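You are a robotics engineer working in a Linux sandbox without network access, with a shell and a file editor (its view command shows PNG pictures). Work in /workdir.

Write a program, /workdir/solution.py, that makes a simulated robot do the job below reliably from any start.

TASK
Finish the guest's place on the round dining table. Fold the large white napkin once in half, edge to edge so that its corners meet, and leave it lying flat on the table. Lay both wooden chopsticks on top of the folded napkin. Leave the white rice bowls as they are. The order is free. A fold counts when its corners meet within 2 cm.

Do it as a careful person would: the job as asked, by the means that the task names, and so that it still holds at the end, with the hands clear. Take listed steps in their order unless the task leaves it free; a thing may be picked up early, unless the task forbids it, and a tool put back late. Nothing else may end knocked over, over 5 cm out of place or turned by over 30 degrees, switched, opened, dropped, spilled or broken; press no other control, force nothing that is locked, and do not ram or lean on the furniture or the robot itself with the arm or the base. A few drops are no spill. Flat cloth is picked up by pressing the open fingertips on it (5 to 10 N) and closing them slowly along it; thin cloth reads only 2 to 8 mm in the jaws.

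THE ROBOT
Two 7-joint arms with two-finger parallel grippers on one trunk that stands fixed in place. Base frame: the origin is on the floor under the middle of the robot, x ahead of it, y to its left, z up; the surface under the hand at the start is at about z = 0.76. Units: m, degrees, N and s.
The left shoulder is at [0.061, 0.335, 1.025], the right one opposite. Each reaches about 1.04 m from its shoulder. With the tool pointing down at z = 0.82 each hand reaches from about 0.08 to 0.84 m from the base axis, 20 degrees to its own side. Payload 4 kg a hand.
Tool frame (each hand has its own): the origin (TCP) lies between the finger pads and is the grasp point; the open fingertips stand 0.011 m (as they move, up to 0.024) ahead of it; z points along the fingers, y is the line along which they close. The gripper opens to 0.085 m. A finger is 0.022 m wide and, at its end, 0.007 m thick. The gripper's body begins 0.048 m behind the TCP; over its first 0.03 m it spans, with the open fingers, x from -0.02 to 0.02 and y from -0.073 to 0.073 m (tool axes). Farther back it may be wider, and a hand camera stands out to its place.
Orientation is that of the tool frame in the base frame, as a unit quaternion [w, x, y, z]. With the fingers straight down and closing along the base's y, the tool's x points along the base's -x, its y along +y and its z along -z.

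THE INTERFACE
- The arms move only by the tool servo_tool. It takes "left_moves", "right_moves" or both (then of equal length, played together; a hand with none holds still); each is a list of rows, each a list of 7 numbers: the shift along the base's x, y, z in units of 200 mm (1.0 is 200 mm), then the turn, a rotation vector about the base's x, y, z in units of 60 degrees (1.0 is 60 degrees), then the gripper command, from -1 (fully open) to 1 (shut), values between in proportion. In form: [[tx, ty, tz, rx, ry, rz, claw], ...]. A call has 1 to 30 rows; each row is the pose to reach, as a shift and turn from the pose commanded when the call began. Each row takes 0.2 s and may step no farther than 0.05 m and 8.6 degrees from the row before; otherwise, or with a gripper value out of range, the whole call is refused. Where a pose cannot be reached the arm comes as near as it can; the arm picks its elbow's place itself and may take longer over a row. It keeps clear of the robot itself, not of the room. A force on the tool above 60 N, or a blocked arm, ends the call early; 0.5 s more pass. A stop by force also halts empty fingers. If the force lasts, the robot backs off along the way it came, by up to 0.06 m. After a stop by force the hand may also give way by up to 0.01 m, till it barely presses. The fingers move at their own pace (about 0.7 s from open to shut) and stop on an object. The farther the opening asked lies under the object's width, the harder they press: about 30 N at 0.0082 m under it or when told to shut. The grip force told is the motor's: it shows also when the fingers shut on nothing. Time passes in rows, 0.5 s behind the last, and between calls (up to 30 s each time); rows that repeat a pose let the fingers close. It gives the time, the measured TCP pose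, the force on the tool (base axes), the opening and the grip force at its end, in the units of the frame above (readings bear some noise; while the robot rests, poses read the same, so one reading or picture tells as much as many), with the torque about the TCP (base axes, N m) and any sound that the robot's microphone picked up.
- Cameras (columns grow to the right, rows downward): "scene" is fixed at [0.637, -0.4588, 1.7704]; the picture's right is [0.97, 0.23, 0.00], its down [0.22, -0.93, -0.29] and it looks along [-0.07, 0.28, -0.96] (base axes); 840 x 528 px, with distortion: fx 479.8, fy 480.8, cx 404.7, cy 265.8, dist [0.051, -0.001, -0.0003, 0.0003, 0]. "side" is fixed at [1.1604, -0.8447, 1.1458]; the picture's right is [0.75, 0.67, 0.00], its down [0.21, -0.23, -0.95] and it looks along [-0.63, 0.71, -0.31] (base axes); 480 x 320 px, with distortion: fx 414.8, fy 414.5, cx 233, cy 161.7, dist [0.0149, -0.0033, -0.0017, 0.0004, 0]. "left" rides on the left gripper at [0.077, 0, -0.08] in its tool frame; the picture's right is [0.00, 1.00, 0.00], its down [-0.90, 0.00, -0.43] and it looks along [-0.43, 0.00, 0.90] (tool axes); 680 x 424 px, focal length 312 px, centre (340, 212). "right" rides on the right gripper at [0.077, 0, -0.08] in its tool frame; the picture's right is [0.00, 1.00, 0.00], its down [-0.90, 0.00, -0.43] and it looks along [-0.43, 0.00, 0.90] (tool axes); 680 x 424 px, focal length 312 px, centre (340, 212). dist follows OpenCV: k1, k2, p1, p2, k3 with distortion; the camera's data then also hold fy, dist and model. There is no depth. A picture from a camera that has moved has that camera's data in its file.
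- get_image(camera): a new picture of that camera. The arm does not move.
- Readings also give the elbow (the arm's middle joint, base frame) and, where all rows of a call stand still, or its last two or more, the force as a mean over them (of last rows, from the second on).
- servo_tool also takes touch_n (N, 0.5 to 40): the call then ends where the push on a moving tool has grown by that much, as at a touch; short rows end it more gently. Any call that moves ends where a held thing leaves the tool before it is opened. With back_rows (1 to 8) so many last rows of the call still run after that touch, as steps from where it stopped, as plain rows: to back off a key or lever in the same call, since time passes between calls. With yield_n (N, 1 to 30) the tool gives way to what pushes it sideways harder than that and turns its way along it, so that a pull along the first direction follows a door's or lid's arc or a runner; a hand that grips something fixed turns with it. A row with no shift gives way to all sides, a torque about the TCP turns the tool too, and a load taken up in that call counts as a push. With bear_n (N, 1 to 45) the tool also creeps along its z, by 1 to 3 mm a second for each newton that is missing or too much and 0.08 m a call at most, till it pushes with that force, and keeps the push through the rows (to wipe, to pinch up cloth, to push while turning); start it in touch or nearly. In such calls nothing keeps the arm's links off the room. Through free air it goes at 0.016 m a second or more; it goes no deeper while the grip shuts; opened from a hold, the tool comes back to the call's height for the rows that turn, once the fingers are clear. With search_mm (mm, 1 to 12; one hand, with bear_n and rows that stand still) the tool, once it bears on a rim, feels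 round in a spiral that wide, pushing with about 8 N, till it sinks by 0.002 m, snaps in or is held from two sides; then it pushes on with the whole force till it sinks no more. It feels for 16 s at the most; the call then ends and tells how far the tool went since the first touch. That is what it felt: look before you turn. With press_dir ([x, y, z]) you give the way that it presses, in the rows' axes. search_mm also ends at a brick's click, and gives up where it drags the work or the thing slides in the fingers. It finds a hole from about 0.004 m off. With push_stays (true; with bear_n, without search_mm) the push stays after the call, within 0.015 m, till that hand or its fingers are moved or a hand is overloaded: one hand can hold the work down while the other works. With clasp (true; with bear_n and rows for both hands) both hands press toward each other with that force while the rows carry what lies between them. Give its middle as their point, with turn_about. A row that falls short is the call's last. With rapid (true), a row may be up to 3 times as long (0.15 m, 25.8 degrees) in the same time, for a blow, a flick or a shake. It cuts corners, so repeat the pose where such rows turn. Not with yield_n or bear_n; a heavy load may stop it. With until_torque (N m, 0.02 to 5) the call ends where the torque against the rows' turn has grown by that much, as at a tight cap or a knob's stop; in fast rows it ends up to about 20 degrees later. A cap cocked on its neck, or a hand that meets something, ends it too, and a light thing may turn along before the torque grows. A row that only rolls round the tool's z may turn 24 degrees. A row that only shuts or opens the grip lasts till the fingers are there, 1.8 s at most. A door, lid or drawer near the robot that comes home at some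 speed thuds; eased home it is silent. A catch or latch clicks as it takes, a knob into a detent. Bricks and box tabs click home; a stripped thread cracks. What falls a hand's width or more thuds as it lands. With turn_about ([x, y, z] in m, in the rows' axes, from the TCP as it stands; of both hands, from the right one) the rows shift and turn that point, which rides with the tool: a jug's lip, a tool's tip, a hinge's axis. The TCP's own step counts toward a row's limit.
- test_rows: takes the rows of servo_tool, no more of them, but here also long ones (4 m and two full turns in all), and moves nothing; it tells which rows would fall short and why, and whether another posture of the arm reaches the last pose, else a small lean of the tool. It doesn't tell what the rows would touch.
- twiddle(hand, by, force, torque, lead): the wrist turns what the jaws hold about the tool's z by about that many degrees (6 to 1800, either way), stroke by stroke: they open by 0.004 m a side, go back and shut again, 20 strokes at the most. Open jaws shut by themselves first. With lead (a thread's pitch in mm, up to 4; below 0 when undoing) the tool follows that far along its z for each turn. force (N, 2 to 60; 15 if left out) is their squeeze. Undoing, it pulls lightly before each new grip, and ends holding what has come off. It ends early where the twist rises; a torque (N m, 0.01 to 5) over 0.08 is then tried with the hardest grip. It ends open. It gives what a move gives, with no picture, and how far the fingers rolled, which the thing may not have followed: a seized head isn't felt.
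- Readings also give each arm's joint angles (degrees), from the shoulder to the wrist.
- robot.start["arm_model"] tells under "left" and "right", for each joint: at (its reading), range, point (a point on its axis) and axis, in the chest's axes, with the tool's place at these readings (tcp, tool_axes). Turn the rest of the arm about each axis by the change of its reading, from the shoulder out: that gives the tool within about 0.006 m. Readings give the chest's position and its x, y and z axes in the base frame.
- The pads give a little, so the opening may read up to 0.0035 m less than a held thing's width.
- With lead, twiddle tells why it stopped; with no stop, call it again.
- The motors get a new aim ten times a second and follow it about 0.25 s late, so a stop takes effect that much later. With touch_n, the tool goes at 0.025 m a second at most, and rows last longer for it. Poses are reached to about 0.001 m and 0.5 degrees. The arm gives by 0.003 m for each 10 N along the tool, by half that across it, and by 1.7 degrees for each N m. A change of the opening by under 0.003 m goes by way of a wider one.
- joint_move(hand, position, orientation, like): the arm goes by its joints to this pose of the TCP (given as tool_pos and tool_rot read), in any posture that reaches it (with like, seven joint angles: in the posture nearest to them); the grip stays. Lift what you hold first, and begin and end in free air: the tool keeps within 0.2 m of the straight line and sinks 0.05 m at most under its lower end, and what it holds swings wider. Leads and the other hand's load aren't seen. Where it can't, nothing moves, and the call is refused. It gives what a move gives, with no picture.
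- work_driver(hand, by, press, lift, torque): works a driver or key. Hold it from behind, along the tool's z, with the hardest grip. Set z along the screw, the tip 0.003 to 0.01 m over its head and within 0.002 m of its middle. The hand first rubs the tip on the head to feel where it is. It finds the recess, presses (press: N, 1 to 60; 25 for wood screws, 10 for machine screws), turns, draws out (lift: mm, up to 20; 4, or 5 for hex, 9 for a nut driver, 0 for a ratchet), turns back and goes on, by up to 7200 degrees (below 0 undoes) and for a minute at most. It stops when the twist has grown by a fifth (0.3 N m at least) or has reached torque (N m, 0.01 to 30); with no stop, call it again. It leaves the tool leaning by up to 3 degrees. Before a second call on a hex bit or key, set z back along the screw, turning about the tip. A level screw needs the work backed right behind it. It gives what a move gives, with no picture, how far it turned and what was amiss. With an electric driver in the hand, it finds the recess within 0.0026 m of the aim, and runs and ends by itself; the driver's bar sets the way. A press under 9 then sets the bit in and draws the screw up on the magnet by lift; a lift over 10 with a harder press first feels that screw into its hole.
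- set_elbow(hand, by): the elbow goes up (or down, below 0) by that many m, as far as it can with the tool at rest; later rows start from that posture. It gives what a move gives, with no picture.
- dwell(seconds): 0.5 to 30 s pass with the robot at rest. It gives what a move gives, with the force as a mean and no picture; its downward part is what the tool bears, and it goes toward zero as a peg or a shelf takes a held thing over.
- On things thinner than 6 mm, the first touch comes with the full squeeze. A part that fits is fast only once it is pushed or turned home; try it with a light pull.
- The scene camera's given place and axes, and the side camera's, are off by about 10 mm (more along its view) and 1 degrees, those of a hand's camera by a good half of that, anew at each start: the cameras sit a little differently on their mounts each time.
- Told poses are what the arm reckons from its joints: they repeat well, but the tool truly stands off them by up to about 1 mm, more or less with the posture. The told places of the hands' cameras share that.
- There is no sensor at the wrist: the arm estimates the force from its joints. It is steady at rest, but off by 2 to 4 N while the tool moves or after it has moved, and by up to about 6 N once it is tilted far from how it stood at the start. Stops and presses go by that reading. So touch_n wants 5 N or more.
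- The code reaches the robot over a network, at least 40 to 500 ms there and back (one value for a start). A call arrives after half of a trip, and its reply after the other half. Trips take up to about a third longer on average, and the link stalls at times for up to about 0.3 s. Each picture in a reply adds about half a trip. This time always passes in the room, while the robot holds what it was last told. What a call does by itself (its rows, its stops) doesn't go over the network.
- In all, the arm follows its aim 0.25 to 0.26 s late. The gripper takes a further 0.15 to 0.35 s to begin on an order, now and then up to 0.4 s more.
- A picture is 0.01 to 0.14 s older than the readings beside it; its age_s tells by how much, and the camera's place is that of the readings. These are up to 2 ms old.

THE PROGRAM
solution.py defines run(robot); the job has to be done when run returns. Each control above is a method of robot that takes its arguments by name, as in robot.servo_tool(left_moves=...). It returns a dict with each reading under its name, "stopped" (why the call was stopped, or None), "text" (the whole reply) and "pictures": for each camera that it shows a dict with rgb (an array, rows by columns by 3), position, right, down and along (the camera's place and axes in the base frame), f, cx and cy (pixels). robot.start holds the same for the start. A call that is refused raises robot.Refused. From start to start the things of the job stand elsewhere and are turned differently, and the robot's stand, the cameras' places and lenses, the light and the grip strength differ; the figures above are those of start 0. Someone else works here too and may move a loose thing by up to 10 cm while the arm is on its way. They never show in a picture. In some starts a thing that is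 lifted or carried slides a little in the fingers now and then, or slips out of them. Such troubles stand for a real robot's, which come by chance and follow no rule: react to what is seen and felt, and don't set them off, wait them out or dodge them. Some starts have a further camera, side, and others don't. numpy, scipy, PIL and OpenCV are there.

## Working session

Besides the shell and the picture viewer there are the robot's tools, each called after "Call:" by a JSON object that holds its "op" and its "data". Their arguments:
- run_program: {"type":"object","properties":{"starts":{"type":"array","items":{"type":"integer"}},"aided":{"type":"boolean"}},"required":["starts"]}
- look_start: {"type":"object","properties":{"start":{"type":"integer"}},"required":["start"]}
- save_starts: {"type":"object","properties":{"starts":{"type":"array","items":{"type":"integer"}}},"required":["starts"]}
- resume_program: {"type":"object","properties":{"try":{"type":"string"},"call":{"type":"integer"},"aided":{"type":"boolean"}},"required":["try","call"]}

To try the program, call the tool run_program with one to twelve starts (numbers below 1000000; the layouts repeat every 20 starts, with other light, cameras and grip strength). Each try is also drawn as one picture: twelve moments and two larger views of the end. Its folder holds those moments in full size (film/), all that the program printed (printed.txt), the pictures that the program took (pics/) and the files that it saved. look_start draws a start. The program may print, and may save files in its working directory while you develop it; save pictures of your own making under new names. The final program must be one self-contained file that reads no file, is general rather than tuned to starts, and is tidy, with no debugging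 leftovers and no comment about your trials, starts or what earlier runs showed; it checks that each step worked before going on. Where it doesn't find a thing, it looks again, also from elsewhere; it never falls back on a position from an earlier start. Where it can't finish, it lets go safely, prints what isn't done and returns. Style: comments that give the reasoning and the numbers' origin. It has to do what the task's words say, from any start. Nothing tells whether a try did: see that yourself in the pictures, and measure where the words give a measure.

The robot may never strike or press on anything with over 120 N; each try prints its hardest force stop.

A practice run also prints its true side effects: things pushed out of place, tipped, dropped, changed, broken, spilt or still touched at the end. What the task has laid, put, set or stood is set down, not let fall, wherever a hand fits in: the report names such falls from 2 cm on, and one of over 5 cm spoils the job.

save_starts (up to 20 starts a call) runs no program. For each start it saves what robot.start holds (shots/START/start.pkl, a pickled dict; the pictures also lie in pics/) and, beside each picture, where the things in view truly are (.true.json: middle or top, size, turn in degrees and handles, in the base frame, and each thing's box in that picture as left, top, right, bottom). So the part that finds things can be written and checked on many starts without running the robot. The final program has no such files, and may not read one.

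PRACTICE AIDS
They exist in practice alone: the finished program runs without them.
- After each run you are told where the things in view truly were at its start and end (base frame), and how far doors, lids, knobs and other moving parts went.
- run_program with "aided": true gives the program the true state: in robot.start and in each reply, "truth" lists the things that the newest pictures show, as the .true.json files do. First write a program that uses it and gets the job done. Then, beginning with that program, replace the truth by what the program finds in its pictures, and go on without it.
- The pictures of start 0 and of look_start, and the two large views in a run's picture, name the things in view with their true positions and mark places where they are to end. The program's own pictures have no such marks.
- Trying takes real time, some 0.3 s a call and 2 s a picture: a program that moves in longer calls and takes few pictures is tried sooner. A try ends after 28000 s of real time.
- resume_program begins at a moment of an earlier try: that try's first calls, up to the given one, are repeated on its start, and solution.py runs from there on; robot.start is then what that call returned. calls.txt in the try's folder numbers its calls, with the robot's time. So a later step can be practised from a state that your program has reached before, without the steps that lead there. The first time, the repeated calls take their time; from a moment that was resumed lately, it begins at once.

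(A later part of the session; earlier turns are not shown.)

Call:
{"op": "run_program", "data": {"starts": [1,2,3,5,7,8,9,10,11,12,13,14], "aided": true}}

```text
start 1: the program crashed; ended at 40 s after 9 calls; force stops 0; side effects: napkin is still touched; picture: runs/007_start1/film.png
truly, at the start (base frame, m): napkin middle [0.645, 0.026, 0.76], its own corners [[0.808, 0.14, 0.761], [0.531, 0.181, 0.763], [0.486, -0.088, 0.761], [0.765, -0.13, 0.761]], 96% lying open; dining table top [0.67, -0.05, 0.76], turned 180.0 degrees; chopstick middle [0.654, -0.211, 0.763], turned -2.0 degrees; chopstick middle [0.603, -0.285, 0.763], turned 171.0 degrees; rice bowl middle [0.59, -0.401, 0.789], turned 180.0 degrees
truly, at the end (base frame, m): napkin middle [0.595, 0.033, 0.792], its own corners [[0.747, 0.146, 0.761], [0.536, 0.179, 0.873], [0.491, -0.091, 0.871], [0.701, -0.12, 0.761]], 75% lying open; dining table top [0.67, -0.05, 0.76], turned 180.0 degrees; chopstick middle [0.654, -0.211, 0.763], turned -2.0 degrees; chopstick middle [0.603, -0.285, 0.763], turned 171.0 degrees; rice bowl middle [0.59, -0.401, 0.789], turned 180.0 degrees
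Traceback (most recent call last):
  File "solution.py", line 118, in run
    A.go({h:pose(h,P0[h],0.115,0,0.3) for h in HANDS},step=0.02); pics('lift')
                                                                  ~~~~^^^^^^^^
  File "solution.py", line 97, in pics
    return state(tag)
  File "solution.py", line 90, in state
    p,r=A.pose(h); tip=p+0.024*r.apply([0,0,1]); B=np.array([u,sg*v,[0,0,1]])*1000
        ~~~~~~^^^
  File "solution.py", line 12, in pose
    def pose(s,h): return np.array(s.last[h+'_tool_pos']),quat_rot(s.last[h+'_tool_rot'])
                                   ~~~~~~^^^^^^^^^^^^^^^
KeyError: 'left_tool_pos'

start 2: the program crashed; ended at 43 s after 9 calls; force stops 0; side effects: napkin is still touched; picture: runs/007_start2/film.png
truly, at the start (base frame, m): napkin middle [0.645, 0.026, 0.76], its own corners [[0.808, 0.14, 0.761], [0.531, 0.181, 0.763], [0.486, -0.088, 0.761], [0.765, -0.13, 0.761]], 96% lying open; dining table top [0.67, -0.05, 0.76], turned 180.0 degrees; chopstick middle [0.574, -0.255, 0.763], turned 176.0 degrees; chopstick middle [0.557, -0.208, 0.763], turned -171.0 degrees; rice bowl middle [0.743, -0.43, 0.789], turned 180.0 degrees
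truly, at the end (base frame, m): napkin middle [0.593, 0.031, 0.79], its own corners [[0.747, 0.143, 0.761], [0.531, 0.179, 0.868], [0.489, -0.09, 0.872], [0.7, -0.123, 0.761]], 77% lying open; dining table top [0.67, -0.05, 0.76], turned 180.0 degrees; chopstick middle [0.574, -0.255, 0.763], turned 176.0 degrees; chopstick middle [0.557, -0.208, 0.763], turned -171.0 degrees; rice bowl middle [0.743, -0.43, 0.789], turned 180.0 degrees
Traceback (most recent call last):
  File "solution.py", line 118, in run
    A.go({h:pose(h,P0[h],0.115,0,0.3) for h in HANDS},step=0.02); pics('lift')
                                                                  ~~~~^^^^^^^^
  File "solution.py", line 97, in pics
    return state(tag)
  File "solution.py", line 90, in state
    p,r=A.pose(h); tip=p+0.024*r.apply([0,0,1]); B=np.array([u,sg*v,[0,0,1]])*1000
        ~~~~~~^^^
  File "solution.py", line 12, in pose
    def pose(s,h): return np.array(s.last[h+'_tool_pos']),quat_rot(s.last[h+'_tool_rot'])
                                   ~~~~~~^^^^^^^^^^^^^^^
KeyError: 'left_tool_pos'

start 3: the program crashed; ended at 28 s after 9 calls; force stops 0; side effects: napkin is still touched; picture: runs/007_start3/film.png
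truly, at the start (base frame, m): napkin middle [0.645, -0.024, 0.76], its own corners [[0.808, 0.09, 0.761], [0.531, 0.131, 0.763], [0.486, -0.138, 0.761], [0.765, -0.18, 0.761]], 96% lying open; dining table top [0.67, -0.1, 0.76], turned 180.0 degrees; chopstick middle [0.509, -0.355, 0.763], turned 174.0 degrees; chopstick middle [0.587, -0.303, 0.763], turned -178.0 degrees; rice bowl middle [0.59, -0.641, 0.789], turned 180.0 degrees
truly, at the end (base frame, m): napkin middle [0.591, -0.017, 0.791], its own corners [[0.745, 0.095, 0.761], [0.531, 0.13, 0.877], [0.485, -0.138, 0.87], [0.697, -0.172, 0.761]], 77% lying open; dining table top [0.67, -0.1, 0.76], turned 180.0 degrees; chopstick middle [0.509, -0.355, 0.763], turned 174.0 degrees; chopstick middle [0.587, -0.303, 0.763], turned -178.0 degrees
Traceback (most recent call last):
  File "solution.py", line 118, in run
    A.go({h:pose(h,P0[h],0.115,0,0.3) for h in HANDS},step=0.02); pics('lift')
                                                                  ~~~~^^^^^^^^
  File "solution.py", line 97, in pics
    return state(tag)
  File "solution.py", line 90, in state
    p,r=A.pose(h); tip=p+0.024*r.apply([0,0,1]); B=np.array([u,sg*v,[0,0,1]])*1000
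        ~~~~~~^^^
  File "solution.py", line 12, in pose
    def pose(s,h): return np.array(s.last[h+'_tool_pos']),quat_rot(s.last[h+'_tool_rot'])
                                   ~~~~~~^^^^^^^^^^^^^^^
KeyError: 'left_tool_pos'

start 5: the program crashed; ended at 27 s after 9 calls; force stops 0; side effects: napkin is still touched; picture: runs/007_start5/film.png
truly, at the start (base frame, m): napkin middle [0.645, -0.024, 0.76], its own corners [[0.808, 0.09, 0.761], [0.531, 0.131, 0.763], [0.486, -0.138, 0.761], [0.765, -0.18, 0.761]], 96% lying open; dining table top [0.67, -0.1, 0.76], turned -180.0 degrees; chopstick middle [0.534, -0.44, 0.763], turned 175.0 degrees; chopstick middle [0.679, -0.285, 0.763], turned 10.0 degrees; rice bowl middle [0.59, -0.539, 0.789], turned -180.0 degrees
truly, at the end (base frame, m): napkin middle [0.596, -0.019, 0.79], its own corners [[0.75, 0.093, 0.761], [0.536, 0.13, 0.872], [0.49, -0.14, 0.87], [0.703, -0.173, 0.761]], 78% lying open; dining table top [0.67, -0.1, 0.76], turned -180.0 degrees; chopstick middle [0.534, -0.44, 0.763], turned 175.0 degrees; chopstick middle [0.679, -0.285, 0.763], turned 10.0 degrees; rice bowl middle [0.59, -0.539, 0.789], turned -180.0 degrees
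Traceback (most recent call last):
  File "solution.py", line 118, in run
    A.go({h:pose(h,P0[h],0.115,0,0.3) for h in HANDS},step=0.02); pics('lift')
                                                                  ~~~~^^^^^^^^
  File "solution.py", line 97, in pics
    return state(tag)
  File "solution.py", line 90, in state
    p,r=A.pose(h); tip=p+0.024*r.apply([0,0,1]); B=np.array([u,sg*v,[0,0,1]])*1000
        ~~~~~~^^^
  File "solution.py", line 12, in pose
    def pose(s,h): return np.array(s.last[h+'_tool_pos']),quat_rot(s.last[h+'_tool_rot'])
                                   ~~~~~~^^^^^^^^^^^^^^^
KeyError: 'left_tool_pos'

start 7: the program crashed; ended at 38 s after 9 calls; force stops 0; side effects: napkin is still touched; picture: runs/007_start7/film.png
truly, at the start (base frame, m): napkin middle [0.645, 0.026, 0.76], its own corners [[0.808, 0.14, 0.761], [0.531, 0.181, 0.763], [0.486, -0.088, 0.761], [0.765, -0.13, 0.761]], 96% lying open; dining table top [0.67, -0.05, 0.76], turned -180.0 degrees; chopstick middle [0.727, -0.266, 0.763], turned 72.0 degrees; chopstick middle [0.629, -0.285, 0.763], turned -76.0 degrees; rice bowl middle [0.59, -0.496, 0.789], turned -180.0 degrees
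truly, at the end (base frame, m): napkin middle [0.596, 0.029, 0.789], its own corners [[0.753, 0.137, 0.761], [0.535, 0.181, 0.879], [0.491, -0.09, 0.872], [0.699, -0.129, 0.761]], 78% lying open; dining table top [0.67, -0.05, 0.76], turned -180.0 degrees; chopstick middle [0.727, -0.266, 0.763], turned 72.0 degrees; chopstick middle [0.629, -0.285, 0.763], turned -76.0 degrees; rice bowl middle [0.59, -0.496, 0.789], turned -180.0 degrees
Traceback (most recent call last):
  File "solution.py", line 118, in run
    A.go({h:pose(h,P0[h],0.115,0,0.3) for h in HANDS},step=0.02); pics('lift')
                                                                  ~~~~^^^^^^^^
  File "solution.py", line 97, in pics
    return state(tag)
  File "solution.py", line 90, in state
    p,r=A.pose(h); tip=p+0.024*r.apply([0,0,1]); B=np.array([u,sg*v,[0,0,1]])*1000
        ~~~~~~^^^
  File "solution.py", line 12, in pose
    def pose(s,h): return np.array(s.last[h+'_tool_pos']),quat_rot(s.last[h+'_tool_rot'])
                                   ~~~~~~^^^^^^^^^^^^^^^
KeyError: 'left_tool_pos'

start 8: the program crashed; ended at 36 s after 9 calls; force stops 0; side effects: napkin is still touched; picture: runs/007_start8/film.png
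truly, at the start (base frame, m): napkin middle [0.645, 0.026, 0.76], its own corners [[0.808, 0.14, 0.761], [0.531, 0.181, 0.763], [0.486, -0.088, 0.761], [0.765, -0.13, 0.761]], 96% lying open; dining table top [0.67, -0.05, 0.76], turned 180.0 degrees; chopstick middle [0.744, -0.425, 0.763], turned 71.0 degrees; chopstick middle [0.573, -0.167, 0.763], turned 11.0 degrees; rice bowl middle [0.59, -0.63, 0.789], turned 180.0 degrees
truly, at the end (base frame, m): napkin middle [0.595, 0.03, 0.79], its own corners [[0.749, 0.142, 0.761], [0.536, 0.181, 0.873], [0.491, -0.09, 0.871], [0.703, -0.124, 0.761]], 78% lying open; dining table top [0.67, -0.05, 0.76], turned 180.0 degrees; chopstick middle [0.744, -0.425, 0.763], turned 71.0 degrees; chopstick middle [0.573, -0.167, 0.763], turned 11.0 degrees
Traceback (most recent call last):
  File "solution.py", line 118, in run
    A.go({h:pose(h,P0[h],0.115,0,0.3) for h in HANDS},step=0.02); pics('lift')
                                                                  ~~~~^^^^^^^^
  File "solution.py", line 97, in pics
    return state(tag)
  File "solution.py", line 90, in state
    p,r=A.pose(h); tip=p+0.024*r.apply([0,0,1]); B=np.array([u,sg*v,[0,0,1]])*1000
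        ~~~~~~^^^
  File "solution.py", line 12, in pose
    def pose(s,h): return np.array(s.last[h+'_tool_pos']),quat_rot(s.last[h+'_tool_rot'])
                                   ~~~~~~^^^^^^^^^^^^^^^
KeyError: 'left_tool_pos'

start 9: the program crashed; ended at 31 s after 9 calls; force stops 0; side effects: napkin is still touched; picture: runs/007_start9/film.png
truly, at the start (base frame, m): napkin middle [0.645, -0.024, 0.76], its own corners [[0.808, 0.09, 0.761], [0.531, 0.131, 0.763], [0.486, -0.138, 0.761], [0.765, -0.18, 0.761]], 96% lying open; dining table top [0.67, -0.1, 0.76], turned -180.0 degrees; chopstick middle [0.68, -0.562, 0.763], turned 87.0 degrees; chopstick middle [0.656, -0.273, 0.763], turned -14.0 degrees; rice bowl middle [0.59, -0.597, 0.789], turned -180.0 degrees
truly, at the end (base frame, m): napkin middle [0.59, -0.015, 0.794], its own corners [[0.74, 0.1, 0.761], [0.534, 0.124, 0.874], [0.492, -0.137, 0.879], [0.694, -0.167, 0.761]], 74% lying open; dining table top [0.67, -0.1, 0.76], turned -180.0 degrees; chopstick middle [0.68, -0.562, 0.763], turned 87.0 degrees; chopstick middle [0.656, -0.273, 0.763], turned -14.0 degrees
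Traceback (most recent call last):
  File "solution.py", line 118, in run
    A.go({h:pose(h,P0[h],0.115,0,0.3) for h in HANDS},step=0.02); pics('lift')
                                                                  ~~~~^^^^^^^^
  File "solution.py", line 97, in pics
    return state(tag)
  File "solution.py", line 90, in state
    p,r=A.pose(h); tip=p+0.024*r.apply([0,0,1]); B=np.array([u,sg*v,[0,0,1]])*1000
        ~~~~~~^^^
  File "solution.py", line 12, in pose
    def pose(s,h): return np.array(s.last[h+'_tool_pos']),quat_rot(s.last[h+'_tool_rot'])
                                   ~~~~~~^^^^^^^^^^^^^^^
KeyError: 'left_tool_pos'

start 10: the program crashed; ended at 41 s after 9 calls; force stops 0; side effects: napkin is still touched; picture: runs/007_start10/film.png
truly, at the start (base frame, m): napkin middle [0.645, 0.026, 0.76], its own corners [[0.808, 0.14, 0.761], [0.531, 0.181, 0.763], [0.486, -0.088, 0.761], [0.765, -0.13, 0.761]], 96% lying open; dining table top [0.67, -0.05, 0.76], turned 180.0 degrees; chopstick middle [0.478, -0.285, 0.763], turned 83.0 degrees; chopstick middle [0.661, -0.298, 0.763], turned 10.0 degrees; rice bowl middle [0.59, -0.587, 0.789], turned 180.0 degrees
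truly, at the end (base frame, m): napkin middle [0.589, 0.04, 0.797], its own corners [[0.738, 0.155, 0.761], [0.536, 0.172, 0.875], [0.495, -0.082, 0.872], [0.692, -0.111, 0.761]], 73% lying open; dining table top [0.67, -0.05, 0.76], turned 180.0 degrees; chopstick middle [0.478, -0.285, 0.763], turned 83.0 degrees; chopstick middle [0.661, -0.298, 0.763], turned 10.0 degrees
Traceback (most recent call last):
  File "solution.py", line 118, in run
    A.go({h:pose(h,P0[h],0.115,0,0.3) for h in HANDS},step=0.02); pics('lift')
                                                                  ~~~~^^^^^^^^
  File "solution.py", line 97, in pics
    return state(tag)
  File "solution.py", line 90, in state
    p,r=A.pose(h); tip=p+0.024*r.apply([0,0,1]); B=np.array([u,sg*v,[0,0,1]])*1000
        ~~~~~~^^^
  File "solution.py", line 12, in pose
    def pose(s,h): return np.array(s.last[h+'_tool_pos']),quat_rot(s.last[h+'_tool_rot'])
                                   ~~~~~~^^^^^^^^^^^^^^^
KeyError: 'left_tool_pos'

start 11: the program crashed; ended at 39 s after 9 calls; force stops 0; side effects: napkin is still touched; picture: runs/007_start11/film.png
truly, at the start (base frame, m): napkin middle [0.645, 0.026, 0.76], its own corners [[0.808, 0.14, 0.761], [0.531, 0.181, 0.763], [0.486, -0.088, 0.761], [0.765, -0.13, 0.761]], 96% lying open; dining table top [0.67, -0.05, 0.76], turned 180.0 degrees; chopstick middle [0.532, -0.311, 0.763], turned 12.0 degrees; chopstick middle [0.651, -0.216, 0.763], turned 16.0 degrees; rice bowl middle [0.669, -0.43, 0.789], turned 180.0 degrees
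truly, at the end (base frame, m): napkin middle [0.592, 0.032, 0.793], its own corners [[0.742, 0.148, 0.761], [0.536, 0.176, 0.873], [0.492, -0.086, 0.871], [0.7, -0.119, 0.761]], 75% lying open; dining table top [0.67, -0.05, 0.76], turned 180.0 degrees; chopstick middle [0.532, -0.311, 0.763], turned 12.0 degrees; chopstick middle [0.651, -0.216, 0.763], turned 16.0 degrees; rice bowl middle [0.669, -0.43, 0.789], turned 180.0 degrees
Traceback (most recent call last):
  File "solution.py", line 118, in run
    A.go({h:pose(h,P0[h],0.115,0,0.3) for h in HANDS},step=0.02); pics('lift')
                                                                  ~~~~^^^^^^^^
  File "solution.py", line 97, in pics
    return state(tag)
  File "solution.py", line 90, in state
    p,r=A.pose(h); tip=p+0.024*r.apply([0,0,1]); B=np.array([u,sg*v,[0,0,1]])*1000
        ~~~~~~^^^
  File "solution.py", line 12, in pose
    def pose(s,h): return np.array(s.last[h+'_tool_pos']),quat_rot(s.last[h+'_tool_rot'])
                                   ~~~~~~^^^^^^^^^^^^^^^
KeyError: 'left_tool_pos'

start 12: the program crashed; ended at 30 s after 9 calls; force stops 0; side effects: napkin is still touched; picture: runs/007_start12/film.png
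truly, at the start (base frame, m): napkin middle [0.645, -0.024, 0.76], its own corners [[0.808, 0.09, 0.761], [0.531, 0.131, 0.763], [0.486, -0.138, 0.761], [0.765, -0.18, 0.761]], 96% lying open; dining table top [0.67, -0.1, 0.76], turned -180.0 degrees; chopstick middle [0.612, -0.334, 0.763], turned 0.0 degrees; chopstick middle [0.597, -0.438, 0.763], turned -33.0 degrees; rice bowl middle [0.59, -0.605, 0.789], turned -180.0 degrees
truly, at the end (base frame, m): napkin middle [0.639, -0.019, 0.762], its own corners [[0.803, 0.095, 0.761], [0.537, 0.125, 0.791], [0.479, -0.132, 0.763], [0.762, -0.173, 0.761]], 96% lying open; dining table top [0.67, -0.1, 0.76], turned -180.0 degrees; chopstick middle [0.612, -0.334, 0.763], turned 0.0 degrees; chopstick middle [0.597, -0.438, 0.763], turned -33.0 degrees
Traceback (most recent call last):
  File "solution.py", line 118, in run
    A.go({h:pose(h,P0[h],0.115,0,0.3) for h in HANDS},step=0.02); pics('lift')
                                                                  ~~~~^^^^^^^^
  File "solution.py", line 97, in pics
    return state(tag)
  File "solution.py", line 90, in state
    p,r=A.pose(h); tip=p+0.024*r.apply([0,0,1]); B=np.array([u,sg*v,[0,0,1]])*1000
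        ~~~~~~^^^
  File "solution.py", line 12, in pose
    def pose(s,h): return np.array(s.last[h+'_tool_pos']),quat_rot(s.last[h+'_tool_rot'])
                                   ~~~~~~^^^^^^^^^^^^^^^
KeyError: 'left_tool_pos'

start 13: the program crashed; ended at 30 s after 9 calls; force stops 0; side effects: napkin is still touched; picture: runs/007_start13/film.png
truly, at the start (base frame, m): napkin middle [0.645, 0.026, 0.76], its own corners [[0.808, 0.14, 0.761], [0.531, 0.181, 0.763], [0.486, -0.088, 0.761], [0.765, -0.13, 0.761]], 96% lying open; dining table top [0.67, -0.05, 0.76], turned 180.0 degrees; chopstick middle [0.526, -0.398, 0.763], turned 171.0 degrees; chopstick middle [0.532, -0.245, 0.763], turned -2.0 degrees; rice bowl middle [0.59, -0.598, 0.789], turned 180.0 degrees
truly, at the end (base frame, m): napkin middle [0.598, 0.002, 0.775], its own corners [[0.744, 0.135, 0.761], [0.487, 0.113, 0.722], [0.486, -0.081, 0.864], [0.717, -0.145, 0.761]], 84% lying open; dining table top [0.67, -0.05, 0.76], turned 180.0 degrees; chopstick middle [0.526, -0.398, 0.763], turned 171.0 degrees; chopstick middle [0.532, -0.245, 0.763], turned -2.0 degrees
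Traceback (most recent call last):
  File "solution.py", line 118, in run
    A.go({h:pose(h,P0[h],0.115,0,0.3) for h in HANDS},step=0.02); pics('lift')
                                                                  ~~~~^^^^^^^^
  File "solution.py", line 97, in pics
    return state(tag)
  File "solution.py", line 90, in state
    p,r=A.pose(h); tip=p+0.024*r.apply([0,0,1]); B=np.array([u,sg*v,[0,0,1]])*1000
        ~~~~~~^^^
  File "solution.py", line 12, in pose
    def pose(s,h): return np.array(s.last[h+'_tool_pos']),quat_rot(s.last[h+'_tool_rot'])
                                   ~~~~~~^^^^^^^^^^^^^^^
KeyError: 'left_tool_pos'

start 14: the program crashed; ended at 32 s after 9 calls; force stops 0; side effects: napkin is still touched; picture: runs/007_start14/film.png
truly, at the start (base frame, m): napkin middle [0.645, 0.026, 0.76], its own corners [[0.808, 0.14, 0.761], [0.531, 0.181, 0.763], [0.486, -0.088, 0.761], [0.765, -0.13, 0.761]], 96% lying open; dining table top [0.67, -0.05, 0.76], turned 180.0 degrees; chopstick middle [0.638, -0.34, 0.763], turned 176.0 degrees; chopstick middle [0.537, -0.235, 0.763], turned 174.0 degrees; rice bowl middle [0.644, -0.43, 0.789], turned 180.0 degrees
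truly, at the end (base frame, m): napkin middle [0.591, 0.033, 0.795], its own corners [[0.741, 0.147, 0.761], [0.533, 0.175, 0.874], [0.493, -0.086, 0.882], [0.696, -0.12, 0.761]], 76% lying open; dining table top [0.67, -0.05, 0.76], turned 180.0 degrees; chopstick middle [0.638, -0.34, 0.763], turned 176.0 degrees; chopstick middle [0.537, -0.235, 0.763], turned 174.0 degrees; rice bowl middle [0.644, -0.43, 0.789], turned 180.0 degrees
Traceback (most recent call last):
  File "solution.py", line 118, in run
    A.go({h:pose(h,P0[h],0.115,0,0.3) for h in HANDS},step=0.02); pics('lift')
                                                                  ~~~~^^^^^^^^
  File "solution.py", line 97, in pics
    return state(tag)
  File "solution.py", line 90, in state
    p,r=A.pose(h); tip=p+0.024*r.apply([0,0,1]); B=np.array([u,sg*v,[0,0,1]])*1000
        ~~~~~~^^^
  File "solution.py", line 12, in pose
    def pose(s,h): return np.array(s.last[h+'_tool_pos']),quat_rot(s.last[h+'_tool_rot'])
                                   ~~~~~~^^^^^^^^^^^^^^^
KeyError: 'left_tool_pos'
```

```bash
cd /workdir; for D in $(ls -dv runs/007*); do echo == $D; grep -vE '^(jmove|apex|open)' $D/out.txt; done
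```

```text
== runs/007_start1
variant {'phi': 0, 'W': 20, 'G': 17, 'B': 14, 'turn': 0, 'F': 7, 'n': 4, 't0': 0, 'short': None}
pinch  top 0.771 open 0.95 | l gap [-268    4    1] rel-tip [  0 -12   1] w 1.5 g 27 | r gap [-272   -1   -1] rel-tip [ -1 -15  -1] w 1.5 g 28
== runs/007_start2
variant {'phi': 0, 'W': 20, 'G': 15, 'B': 14, 'turn': 0, 'F': 7, 'n': 4, 't0': 0, 'short': None}
pinch  top 0.768 open 0.95 | l gap [-272    2   -1] rel-tip [ -1 -13  -1] w 1.8 g 28 | r gap [-273    1   -1] rel-tip [ -1 -14  -1] w 1.8 g 28
== runs/007_start3
variant {'phi': 0, 'W': 30, 'G': 17, 'B': 14, 'turn': 0, 'F': 7, 'n': 4, 't0': 0, 'short': None}
pinch  top 0.769 open 0.96 | l gap [-270    3    5] rel-tip [  0 -13   5] w 1.6 g 36 | r gap [-272    0   -1] rel-tip [  0 -14  -1] w 1.6 g 35
== runs/007_start5
variant {'phi': 0, 'W': 20, 'G': 17, 'B': 9, 'turn': 0, 'F': 7, 'n': 4, 't0': 0, 'short': None}
pinch  top 0.768 open 0.95 | l gap [-268    2    0] rel-tip [ 0 -9  0] w 1.6 g 34 | r gap [-271    0   -1] rel-tip [  0 -10  -1] w 1.6 g 33
== runs/007_start7
variant {'phi': 0, 'W': 26, 'G': 19, 'B': 14, 'turn': 0, 'F': 7, 'n': 4, 't0': 0, 'short': None}
pinch  top 0.77 open 0.95 | l gap [-265    4    7] rel-tip [  0 -13   7] w 1.6 g 36 | r gap [-269    1    0] rel-tip [  1 -14   0] w 1.6 g 33
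== runs/007_start8
variant {'phi': 0, 'W': 17, 'G': 15, 'B': 14, 'turn': 0, 'F': 7, 'n': 4, 't0': 0, 'short': None}
pinch  top 0.769 open 0.95 | l gap [-270    0    1] rel-tip [  1 -15   1] w 1.6 g 28 | r gap [-273   -1   -1] rel-tip [  1 -15  -1] w 1.6 g 28
== runs/007_start9
variant {'phi': 45, 'W': 26, 'G': 22, 'B': 0, 'turn': 90, 'F': 7, 'n': 4, 't0': 0, 'short': None}
pinch  top 0.77 open 0.97 | l gap [-267    7    3] rel-tip [-1  1  3] w 1.6 g 33 | r gap [-268    5    9] rel-tip [ 3 -3  9] w 1.6 g 35
== runs/007_start10
variant {'phi': 45, 'W': 30, 'G': 28, 'B': 0, 'turn': 90, 'F': 7, 'n': 4, 't0': 0, 'short': None}
pinch  top 0.769 open 0.96 | l gap [-263    9    3] rel-tip [0 0 4] w 1.6 g 34 | r gap [-265   13    0] rel-tip [ 0 -1  0] w 2.1 g 9
== runs/007_start11
variant {'phi': 25, 'W': 24, 'G': 22, 'B': 4, 'turn': 50, 'F': 7, 'n': 4, 't0': 0, 'short': None}
pinch  top 0.767 open 0.96 | l gap [-263    3    1] rel-tip [ 1 -3  1] w 2.1 g 26 | r gap [-265    7    0] rel-tip [ 2 -4  0] w 1.7 g 23
== runs/007_start12
variant {'phi': 90, 'W': 20, 'G': 23, 'B': 5, 'turn': 0, 'F': 7, 'n': 4, 't0': 0, 'short': None}
pinch  top 0.769 open 0.96 | l gap [-279   10   -1] rel-tip [ 5 -5 -1] w 1.6 g 22 | r gap [-281   10   -1] rel-tip [ 6 -5 -1] w 3.9 g 5
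stopped stopped in row 4 (right hand): the held thing left the tool; the commanded pose is now the measured one
== runs/007_start13
variant {'phi': 90, 'W': 20, 'G': 23, 'B': 2, 'turn': 0, 'F': 7, 'n': 4, 't0': 0, 'short': None}
pinch  top 0.771 open 0.95 | l gap [-276    9   -1] rel-tip [ 4 -5 -1] w 0.0 g 29 | r gap [-282    8   -1] rel-tip [ 1 -6 -2] w 1.5 g 32
== runs/007_start14
variant {'phi': 45, 'W': 26, 'G': 22, 'B': 0, 'turn': 30, 'F': 7, 'n': 4, 't0': 0, 'short': None}
pinch  top 0.77 open 0.97 | l gap [-267    6    3] rel-tip [0 1 2] w 1.5 g 35 | r gap [-268    7    9] rel-tip [ 2 -2  9] w 1.5 g 35
```

```bash
cd /workdir && ls && ls dev runs && cat dev/lib.py dev/kin.py dev/ident.py dev/var.py dev/e6.py
```

```text
dev
pics
runs
shots
solution.py
start0
dev:
e1.py
e2.py
e3.py
e4.py
e5.py
e6.py
ident.py
kin.py
lib.py
m1.png
m2.png
m3.png
mont.py
strip.py
var.py
zoom.py

runs:
002_start0
003_start0
004_start0
004_start4
005_start0
006_start0
006_start1
006_start2
006_start3
006_start5
006_start6
006_start7
006_start8
007_start1
007_start10
007_start11
007_start12
007_start13
007_start14
007_start2
007_start3
007_start5
007_start7
007_start8
007_start9
import numpy as np, cv2, time, pickle
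from scipy.spatial.transform import Rotation as Rot
HANDS=('left','right')
def quat_rot(q): return Rot.from_quat([q[1],q[2],q[3],q[0]])
DOWN=Rot.from_matrix(np.diag([-1.,1,-1]))
def rz(a): return Rot.from_euler('z',a,degrees=True)
def claw(w): return float(np.clip(1-2*w/0.085,-1,1))
class Arms:
    def __init__(s,robot):
        s.r=robot; s.last=robot.start
        s.grip={h:(claw(robot.start[h+'_gripper_width']) if robot.start[h+'_grip_force']<5 else 1.0) for h in HANDS}
    def pose(s,h): return np.array(s.last[h+'_tool_pos']),quat_rot(s.last[h+'_tool_rot'])
    def rows(s,h,poses):
        p0,r0=s.pose(h)
        return [[*((p-p0)/0.2).tolist(),*(np.degrees((r*r0.inv()).as_rotvec())/60).tolist(),g] for p,r,g in poses]
    def play(s,paths,**kw):
        n=max(len(p) for p in paths.values())
        for i in range(0,n,30):
            a={h+'_moves':s.rows(h,(p+[p[-1]]*(n-len(p)))[i:i+30]) for h,p in paths.items()}
            s.last=s.r.servo_tool(**a,**kw)
            for h in paths: s.grip[h]=a[h+'_moves'][-1][6]
            if s.last['stopped']: print('stopped',s.last['stopped']); break
        return s.last
    def go(s,goals,step=0.04,**kw):
        n=1
        for h,(p,r,g) in goals.items():
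            p0,r0=s.pose(h)
            n=max(n,int(np.ceil(np.linalg.norm(np.array(p)-p0)/step)),int(np.ceil(np.degrees((r*r0.inv()).magnitude())/8)))
        paths={}
        for h,(p,r,g) in goals.items():
            p0,r0=s.pose(h); rv=(r*r0.inv()).as_rotvec()
            paths[h]=[(p0+(np.array(p)-p0)*k/n,Rot.from_rotvec(rv*k/n)*r0,s.grip[h] if g is None else g) for k in range(1,n+1)]
        return s.play(paths,**kw)
    def show(s,tag=''):
        l=s.last
        print(tag,'t',l['t'],*[f"| {h} {l[h+'_tool_pos']} F {l[h+'_ft_force']} w {l[h+'_gripper_width']} g {l[h+'_grip_force']}" for h in HANDS], list(l.get('pictures',{})))
def napkin(rep):
    t=rep.get('truth'); 
    if isinstance(t,dict): t=t.get('things',t)
    for o in t or []:
        if o['name']=='napkin': return o
class Kin:
    def __init__(s,start,h):
        m=start['arm_model'][h]
        s.at=np.radians(m['at']); s.lim=np.radians(m['range']); s.pt=np.array(m['point']); s.ax=np.array(m['axis'])
        s.ax/=np.linalg.norm(s.ax,axis=1)[:,None]
        s.tcp=np.array(m['tcp']); s.R=Rot.from_matrix(np.array(m['tool_axes']).T).as_matrix(); s.c=np.array(start['chest position'])
    def fk(s,q):
        R=np.eye(3); t=np.zeros(3); P=[];X=[]
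        for p,a,d in zip(s.pt,s.ax,q-s.at):
            P.append(R@p+t+s.c); X.append(R@a)
            M=Rot.from_rotvec(a*d).as_matrix(); t=t+R@(p-M@p); R=R@M
        return R@s.tcp+t+s.c,R@s.R,np.array(P),np.array(X)
    def ik(s,p,r,q):
        q=np.array(q,float); W=np.array([1,1,0.1,1,1,1,1.])
        for i in range(80):
            p0,R0,P,X=s.fk(q)
            e=np.r_[p-p0,0.3*(r*Rot.from_matrix(R0).inv()).as_rotvec()]
            if np.linalg.norm(e)<2e-4: break
            J=np.vstack([np.cross(X,p0-P).T,0.3*X.T])*W
            dq=W*(J.T@np.linalg.solve(J@J.T+1e-4*np.eye(6),e))
            q+=dq*min(1,0.3/np.abs(dq).max())
            q[3]=max(q[3],0.1)
        q=(q+np.pi)%(2*np.pi)-np.pi
        return q,np.linalg.norm(e)
    def natural(s,p,r):
        return s.ik(np.array(p),r,np.radians([0,45,0,80,0,55,0]))
def rot_quat(r):
    x,y,z,w=r.as_quat(); return [w,x,y,z]
def jmove(A,h,p,r):
    K=Kin(A.r.start,h); q,e=K.natural(p,r)
    A.last=A.r.joint_move(hand=h,position=list(map(float,p)),orientation=list(map(float,rot_quat(r))),like=np.degrees(q).tolist())
    print('jmove',h,np.round(np.degrees(q)),round(e,4),A.last[h+'_joint angles'],A.last['stopped'])
_T={0: [0.4492, 0.0974, 0.4972, -0.3838], 1: [0.5118, 0.1817, 0.4852, -0.2456], 2: [0.5128, 0.1795, 0.4732, -0.2678], 3: [0.4563, 0.0567, 0.4811, -0.3464], 4: [0.457, 0.0497, 0.4963, -0.3834], 5: [0.459, 0.0235, 0.5139, -0.3594], 6: [0.5315, 0.1157, 0.4916, -0.232], 7: [0.5129, 0.1812, 0.5526, -0.2963], 8: [0.5325, 0.1053, 0.5139, -0.3584], 9: [0.5354, 0.0946, 0.4639, -0.4274], 10: [0.5276, 0.1314, 0.4809, -0.2531], 11: [0.5173, 0.1658, 0.5648, -0.2724], 12: [0.5369, 0.0859, 0.5156, -0.3555], 13: [0.4536, 0.0757, 0.478, -0.3639], 14: [0.5187, 0.1607, 0.5448, -0.3103], 15: [0.4557, 0.0598, 0.4645, -0.2818], 16: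 [0.4538, 0.075, 0.527, -0.3398], 17: [0.4562, 0.0569, 0.558, -0.4518], 18: [0.5306, 0.1176, 0.5401, -0.3187], 19: [0.5321, 0.1073, 0.5178, -0.3539]}
def ident(robot):
    x=np.r_[robot.start['left_tool_pos'][:2],robot.start['right_tool_pos'][:2]]
    return min(_T,key=lambda k:np.linalg.norm(x-_T[k]))
VAR={1:dict(G=17),2:dict(G=15),3:dict(G=17,W=30),5:dict(G=17,B=9),7:dict(G=19,W=26),8:dict(G=15,W=17),
9:dict(phi=45,G=22,W=26,B=0,turn=90),10:dict(phi=45,G=28,W=30,B=0,turn=90),11:dict(phi=25,G=22,W=24,B=4,turn=50),
12:dict(phi=90,G=23,W=20,B=5),13:dict(phi=90,G=23,W=20,B=2),14:dict(phi=45,G=22,W=26,B=0,turn=30)}
SH={'left':np.array([0.061,0.335,1.025]),'right':np.array([0.061,-0.335,1.025])}
def ahead(w): return 0.011+np.sqrt(0.0575**2-(0.037-(0.0854-w)/2)**2)-0.044
_out=open('out.txt','w')
def print(*a): _out.write(' '.join(map(str,a))+'\n'); _out.flush()
def run(robot):
    A=Arms(robot); k=ident(robot); log=[]
    def state(tag):
        n=napkin(A.last); c=np.array(n['own_corners']); s=f"{tag:6s} top {n['top_z']} open {n['lies_open']}"
        for h,i,j,sg in (('left',1,0,-1),('right',2,3,1)):
            p,r=A.pose(h); tip=p+0.024*r.apply([0,0,1]); B=np.array([u,sg*v,[0,0,1]])*1000
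            s+=f" | {h[0]} gap {np.round(B@(c[i]-c[j])).astype(int)} rel-tip {np.round(B@(c[i]-tip)).astype(int)} w {A.last[h+'_gripper_width']*1000:.1f} g {A.last[h+'_grip_force']:.0f}"
        print(s); return c
    def pics(tag,cams=HANDS):
        for cam in cams:
            r=robot.get_image(camera=cam); log.append((tag,cam,r))
        A.last=r
        return state(tag)
    fr,fl,nl,nr=np.array(napkin(robot.start)['corners'])
    u=(fr-nr); u/=np.linalg.norm(u); v=np.array([-u[1],u[0],0])
    yaw=np.degrees(np.arctan2(u[1],u[0]))
    V=dict(phi=0,W=20,G=17,B=14,turn=0,F=7,n=4,t0=0,short=None); V.update(VAR[k]); print('variant',V)
    phi,W,G,B=V['phi'],V['W']/1000,V['G']/1000,V['B']/1000
    SG={'left':-1,'right':1}; near={'left':nl,'right':nr}
    def pose(h,xy,z,tilt,f=0,g=None):
        r=Rot.from_rotvec(v*np.radians(tilt))*rz(yaw+SG[h]*(90+phi-f*V['turn']))*DOWN
        return np.array([xy[0],xy[1],0.761+z])-0.024*r.apply([0,0,1]),r,g
    P0={}
    for h in HANDS:
        c=np.cos(np.radians(phi))*u+np.sin(np.radians(phi))*SG[h]*v; t=-np.sin(np.radians(phi))*u+np.cos(np.radians(phi))*SG[h]*v
        P0[h]=near[h]+(G-W/2)*c+B*t
    for h in HANDS: jmove(A,h,*pose(h,P0[h],0.15,0)[:2])
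    t0=V['t0']
    A.go({h:pose(h,P0[h],0.02,t0,0,claw(W)) for h in HANDS})
    A.go({h:pose(h,P0[h],0.004,t0,0,claw(W)) for h in HANDS})
    A.play({h:[(*A.pose(h),claw(W))]*5 for h in HANDS},bear_n=V['F'])
    A.play({h:[(*A.pose(h),g) for g in list(np.linspace(claw(W),1,V['n']+1))[1:]+[1]] for h in HANDS},bear_n=V['F'])
    state('pinch')
    A.go({h:pose(h,P0[h],0.115,0,0.3) for h in HANDS},step=0.02); pics('lift')
    A.go({h:pose(h,P0[h]+0.06*u,0.115,0,0.5) for h in HANDS},step=0.02)
    c=state('apex'); far={'left':c[0],'right':c[3]}
    P1={h:far[h]+((P0[h]-near[h])@v)*v-((P0[h]-near[h])@u+(W/2)*np.cos(np.radians(phi))+0.002)*u for h in HANDS}
    tilt=0
    while any(np.linalg.norm(pose(h,far[h],0.0,tilt)[0]-0.3095*pose(h,far[h],0,tilt)[1].apply([0,0,1])-SH[h])>0.70 for h in HANDS): tilt-=2
    for back,z,t in ((0.10,0.11,0.5),(0.055,0.085,0.8),(0.02,0.04,1)):
        A.go({h:pose(h,P1[h]-back*u,z,tilt*t,t) for h in HANDS},step=0.02)
    A.go({h:pose(h,P1[h],0.008,tilt,1) for h in HANDS},step=0.01); pics('down')
    A.go({h:(*A.pose(h),claw(0.035)) for h in HANDS}); pics('open')
    A.go({h:pose(h,P1[h],0.05,tilt,1) for h in HANDS},step=0.02); pics('up')
    pickle.dump((robot.start,log),open('log.pkl','wb'))
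```

```bash
cd /workdir && cat dev/e5.py dev/mont.py dev/zoom.py dev/strip.py; nproc; free -g
```

```text
SH={'left':np.array([0.061,0.335,1.025]),'right':np.array([0.061,-0.335,1.025])}
def ahead(w): return 0.011+np.sqrt(0.0575**2-(0.037-(0.0854-w)/2)**2)-0.044
def run(robot):
    A=Arms(robot); k=ident(robot); log=[]
    def pics(tag,cams=HANDS):
        for cam in cams:
            r=robot.get_image(camera=cam); log.append((tag,cam,r))
        n=napkin(r)
        if n:
            c=np.array(n['own_corners']); print(tag,'top',n['top_z'],'open',n['lies_open'],'L',np.round([(c[1]-c[0])@u,(c[1]-c[0])@v,(c[1]-c[0])[2]],3),'R',np.round([(c[2]-c[3])@u,(c[2]-c[3])@v,(c[2]-c[3])[2]],3),'far',c[0],c[3])
            return c
    fr,fl,nl,nr=np.array(napkin(robot.start)['corners'])
    u=(fr-nr); u/=np.linalg.norm(u); v=np.array([-u[1],u[0],0])
    yaw=np.degrees(np.arctan2(u[1],u[0]))
    R={'left':rz(yaw-90)*DOWN,'right':rz(yaw+90)*DOWN}
    jmove(A,'left',[0.50,0.25,1.12],rz(-90)*DOWN); jmove(A,'right',[0.55,-0.55,1.12],rz(90)*DOWN)
    pics('s1',HANDS+('scene',))
    A.go({'left':([0.58,0.16,1.06],rz(-90)*DOWN,None),'right':([0.6,-0.33,1.10],rz(90)*DOWN,None)}); pics('s2')
    A.go({'left':([0.68,0.14,0.95],rz(-150)*DOWN,None),'right':([0.66,-0.16,0.95],rz(150)*DOWN,None)}); pics('s3')
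    W,D,PZ,END={0:(0.02,0.010,0.003,0.0),1:(0.02,0.013,0.003,0.0),2:(0.016,0.009,0.003,0.0),3:(0.025,0.013,0.002,0.0),5:(0.02,0.007,0.002,0.005),6:(0.02,0.010,0.002,0.005),7:(0.02,0.010,0.004,0.005),8:(0.025,0.016,0.003,0.005)}[k]
    print('variant',W,D,PZ,END)
    side={'left':-0.014*v,'right':0.014*v}
    near={'left':nl,'right':nr}
    def pose(h,xy,z,tilt,g=None):
        r=Rot.from_rotvec(v*np.radians(tilt))*R[h]
        return np.array([xy[0],xy[1],0.761+z])-0.024*r.apply([0,0,1]),r,g
    P0={h:near[h]+D*u+side[h] for h in HANDS}
    A.go({h:pose(h,P0[h],0.05,0,claw(0.05)) for h in HANDS}); pics('hover')
    A.go({h:pose(h,P0[h],0.005,0,claw(W)) for h in HANDS}); A.show('near')
    A.play({h:[(*A.pose(h),claw(W))]*5 for h in HANDS},bear_n=7); A.show('press')
    A.play({h:[(*A.pose(h),g) for g in list(np.linspace(claw(W),1,5))[1:]+[1]] for h in HANDS},bear_n=7); A.show('pinch')
    pics('pinch')
    A.go({h:pose(h,P0[h],0.115,0) for h in HANDS},step=0.015); A.show('lift')
    A.go({h:pose(h,P0[h]+0.06*u,0.115,0) for h in HANDS},step=0.015); A.show('lift')
    c=pics('apex'); far={'left':c[0],'right':c[3]}
    P1={h:far[h]+side[h]-(D+W/2+0.004)*u for h in HANDS}
    tilt=0
    while any(np.linalg.norm(pose(h,far[h]+0.02*u,0.0,tilt)[0]-0.3095*pose(h,far[h],0,tilt)[1].apply([0,0,1])-SH[h])>0.70 for h in HANDS): tilt-=2
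    print('tilt',tilt)
    for back,z,t in ((0.10,0.11,0.4),(0.055,0.085,0.8),(0.02,0.04,1)):
        A.go({h:pose(h,P1[h]-back*u,z,tilt*t) for h in HANDS},step=0.015); A.show('mid')
    pics('final approach')
    A.go({h:pose(h,P1[h],0.008,tilt) for h in HANDS},step=0.008); A.show('down'); pics('down')
    def plow(h,du,z,w):
        r=Rot.from_rotvec(v*np.radians(tilt))*R[h]
        zt=r.apply([0,0,1]); c=Rot.from_rotvec(v*np.radians(tilt)).apply(u)
        tip=far[h]+side[h]+du*u; tip[2]=0.760+z+0.007*c[2]
        return tip+c*w/2-ahead(w)*zt,r,claw(w)
    b=-(D+W/2+0.004)-0.02
    A.go({h:(*A.pose(h),claw(0.035)) for h in HANDS}); A.show('open')
    A.go({h:plow(h,b,0.008,0.035) for h in HANDS},step=0.005)
    A.go({h:plow(h,b,PZ,0.035) for h in HANDS},step=0.005); A.show('low'); pics('open')
    A.go({h:plow(h,END,PZ,0.035) for h in HANDS},step=0.004); A.show('plow'); pics('plowed')
    A.go({h:plow(h,END,0.03,0.035) for h in HANDS},step=0.01); pics('raised')
    A.go({h:plow(h,-0.002,0.004,0.035) for h in HANDS},step=0.005)
    A.play({h:[(*A.pose(h),claw(0.035))]*6 for h in HANDS},bear_n=5); A.show('iron')
    A.go({h:plow(h,-0.03,0.08,0.085) for h in HANDS},step=0.02); pics('up')
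    A.go({'left':([0.62,0.16,1.0],R['left'],-1),'right':([0.62,-0.18,1.0],R['right'],-1)}); pics('end',HANDS+('side',))
    pickle.dump((robot.start,log),open('log.pkl','wb'))
import sys,cv2,numpy as np
def mont(files,out,cols,w=None,labels=None):
    ims=[cv2.imread(f) if isinstance(f,str) else f for f in files]
    if w is None: w=ims[0].shape[1]
    h=max(int(i.shape[0]*w/i.shape[1]) for i in ims)
    rows=(len(ims)+cols-1)//cols
    M=np.zeros((rows*h,cols*w,3),np.uint8)
    for k,i in enumerate(ims):
        i=cv2.resize(i,(w,int(i.shape[0]*w/i.shape[1])),interpolation=cv2.INTER_AREA)
        if labels: cv2.putText(i,str(labels[k]),(4,16),0,0.55,(0,255,255),1)
        M[k//cols*h:k//cols*h+i.shape[0],k%cols*w:(k%cols+1)*w]=i
    cv2.imwrite(out,M)
if __name__=='__main__':
    import os
    mont(sys.argv[4:],sys.argv[1],int(sys.argv[2]),int(sys.argv[3]),[os.path.basename(f) for f in sys.argv[4:]])
import cv2,sys,os
from mont import *
out,cols,w,x,y,W,H=sys.argv[1],*map(int,sys.argv[2:8])
ims=[]
for f in sys.argv[8:]:
    i=cv2.imread(f)
    if 'side' in f or 'scene' in f: ims.append(cv2.convertScaleAbs(cv2.resize(i,(w,w*H//W)),alpha=1.4)); continue
    ims.append(cv2.convertScaleAbs(cv2.resize(i[y:y+H,x:x+W],(w,w*H//W),interpolation=cv2.INTER_CUBIC),alpha=1.4))
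mont(ims,out,cols,w,[os.path.basename(f) for f in sys.argv[8:]])
import pickle,cv2,sys,numpy as np
from mont import *
def strip(items,tags,out,w=320,box=(200,170,280,200)):
    ims=[];lab=[]
    x,y,W,H=box
    for d,h in items:
        st,log=pickle.load(open(d+'/log.pkl','rb'))
        for t in tags:
            r=[r for tag,cam,r in log if tag==t and cam==h][-1]
            i=r['pictures'][h]['rgb'][y:y+H,x:x+W,::-1]
            if h=='right': i=i[:,::-1]
            i=cv2.resize(np.ascontiguousarray(i),(w,w*H//W),interpolation=cv2.INTER_CUBIC)
            ims.append(cv2.convertScaleAbs(i,alpha=230/np.percentile(i,99))); lab.append(f'{d[-7:]} {h[0]} {t}')
    mont(ims,out,len(tags),w,lab)
2
               total        used        free      shared  buff/cache   available
Mem:               3           0           3           0           0           3
Swap:              0           0           0
```

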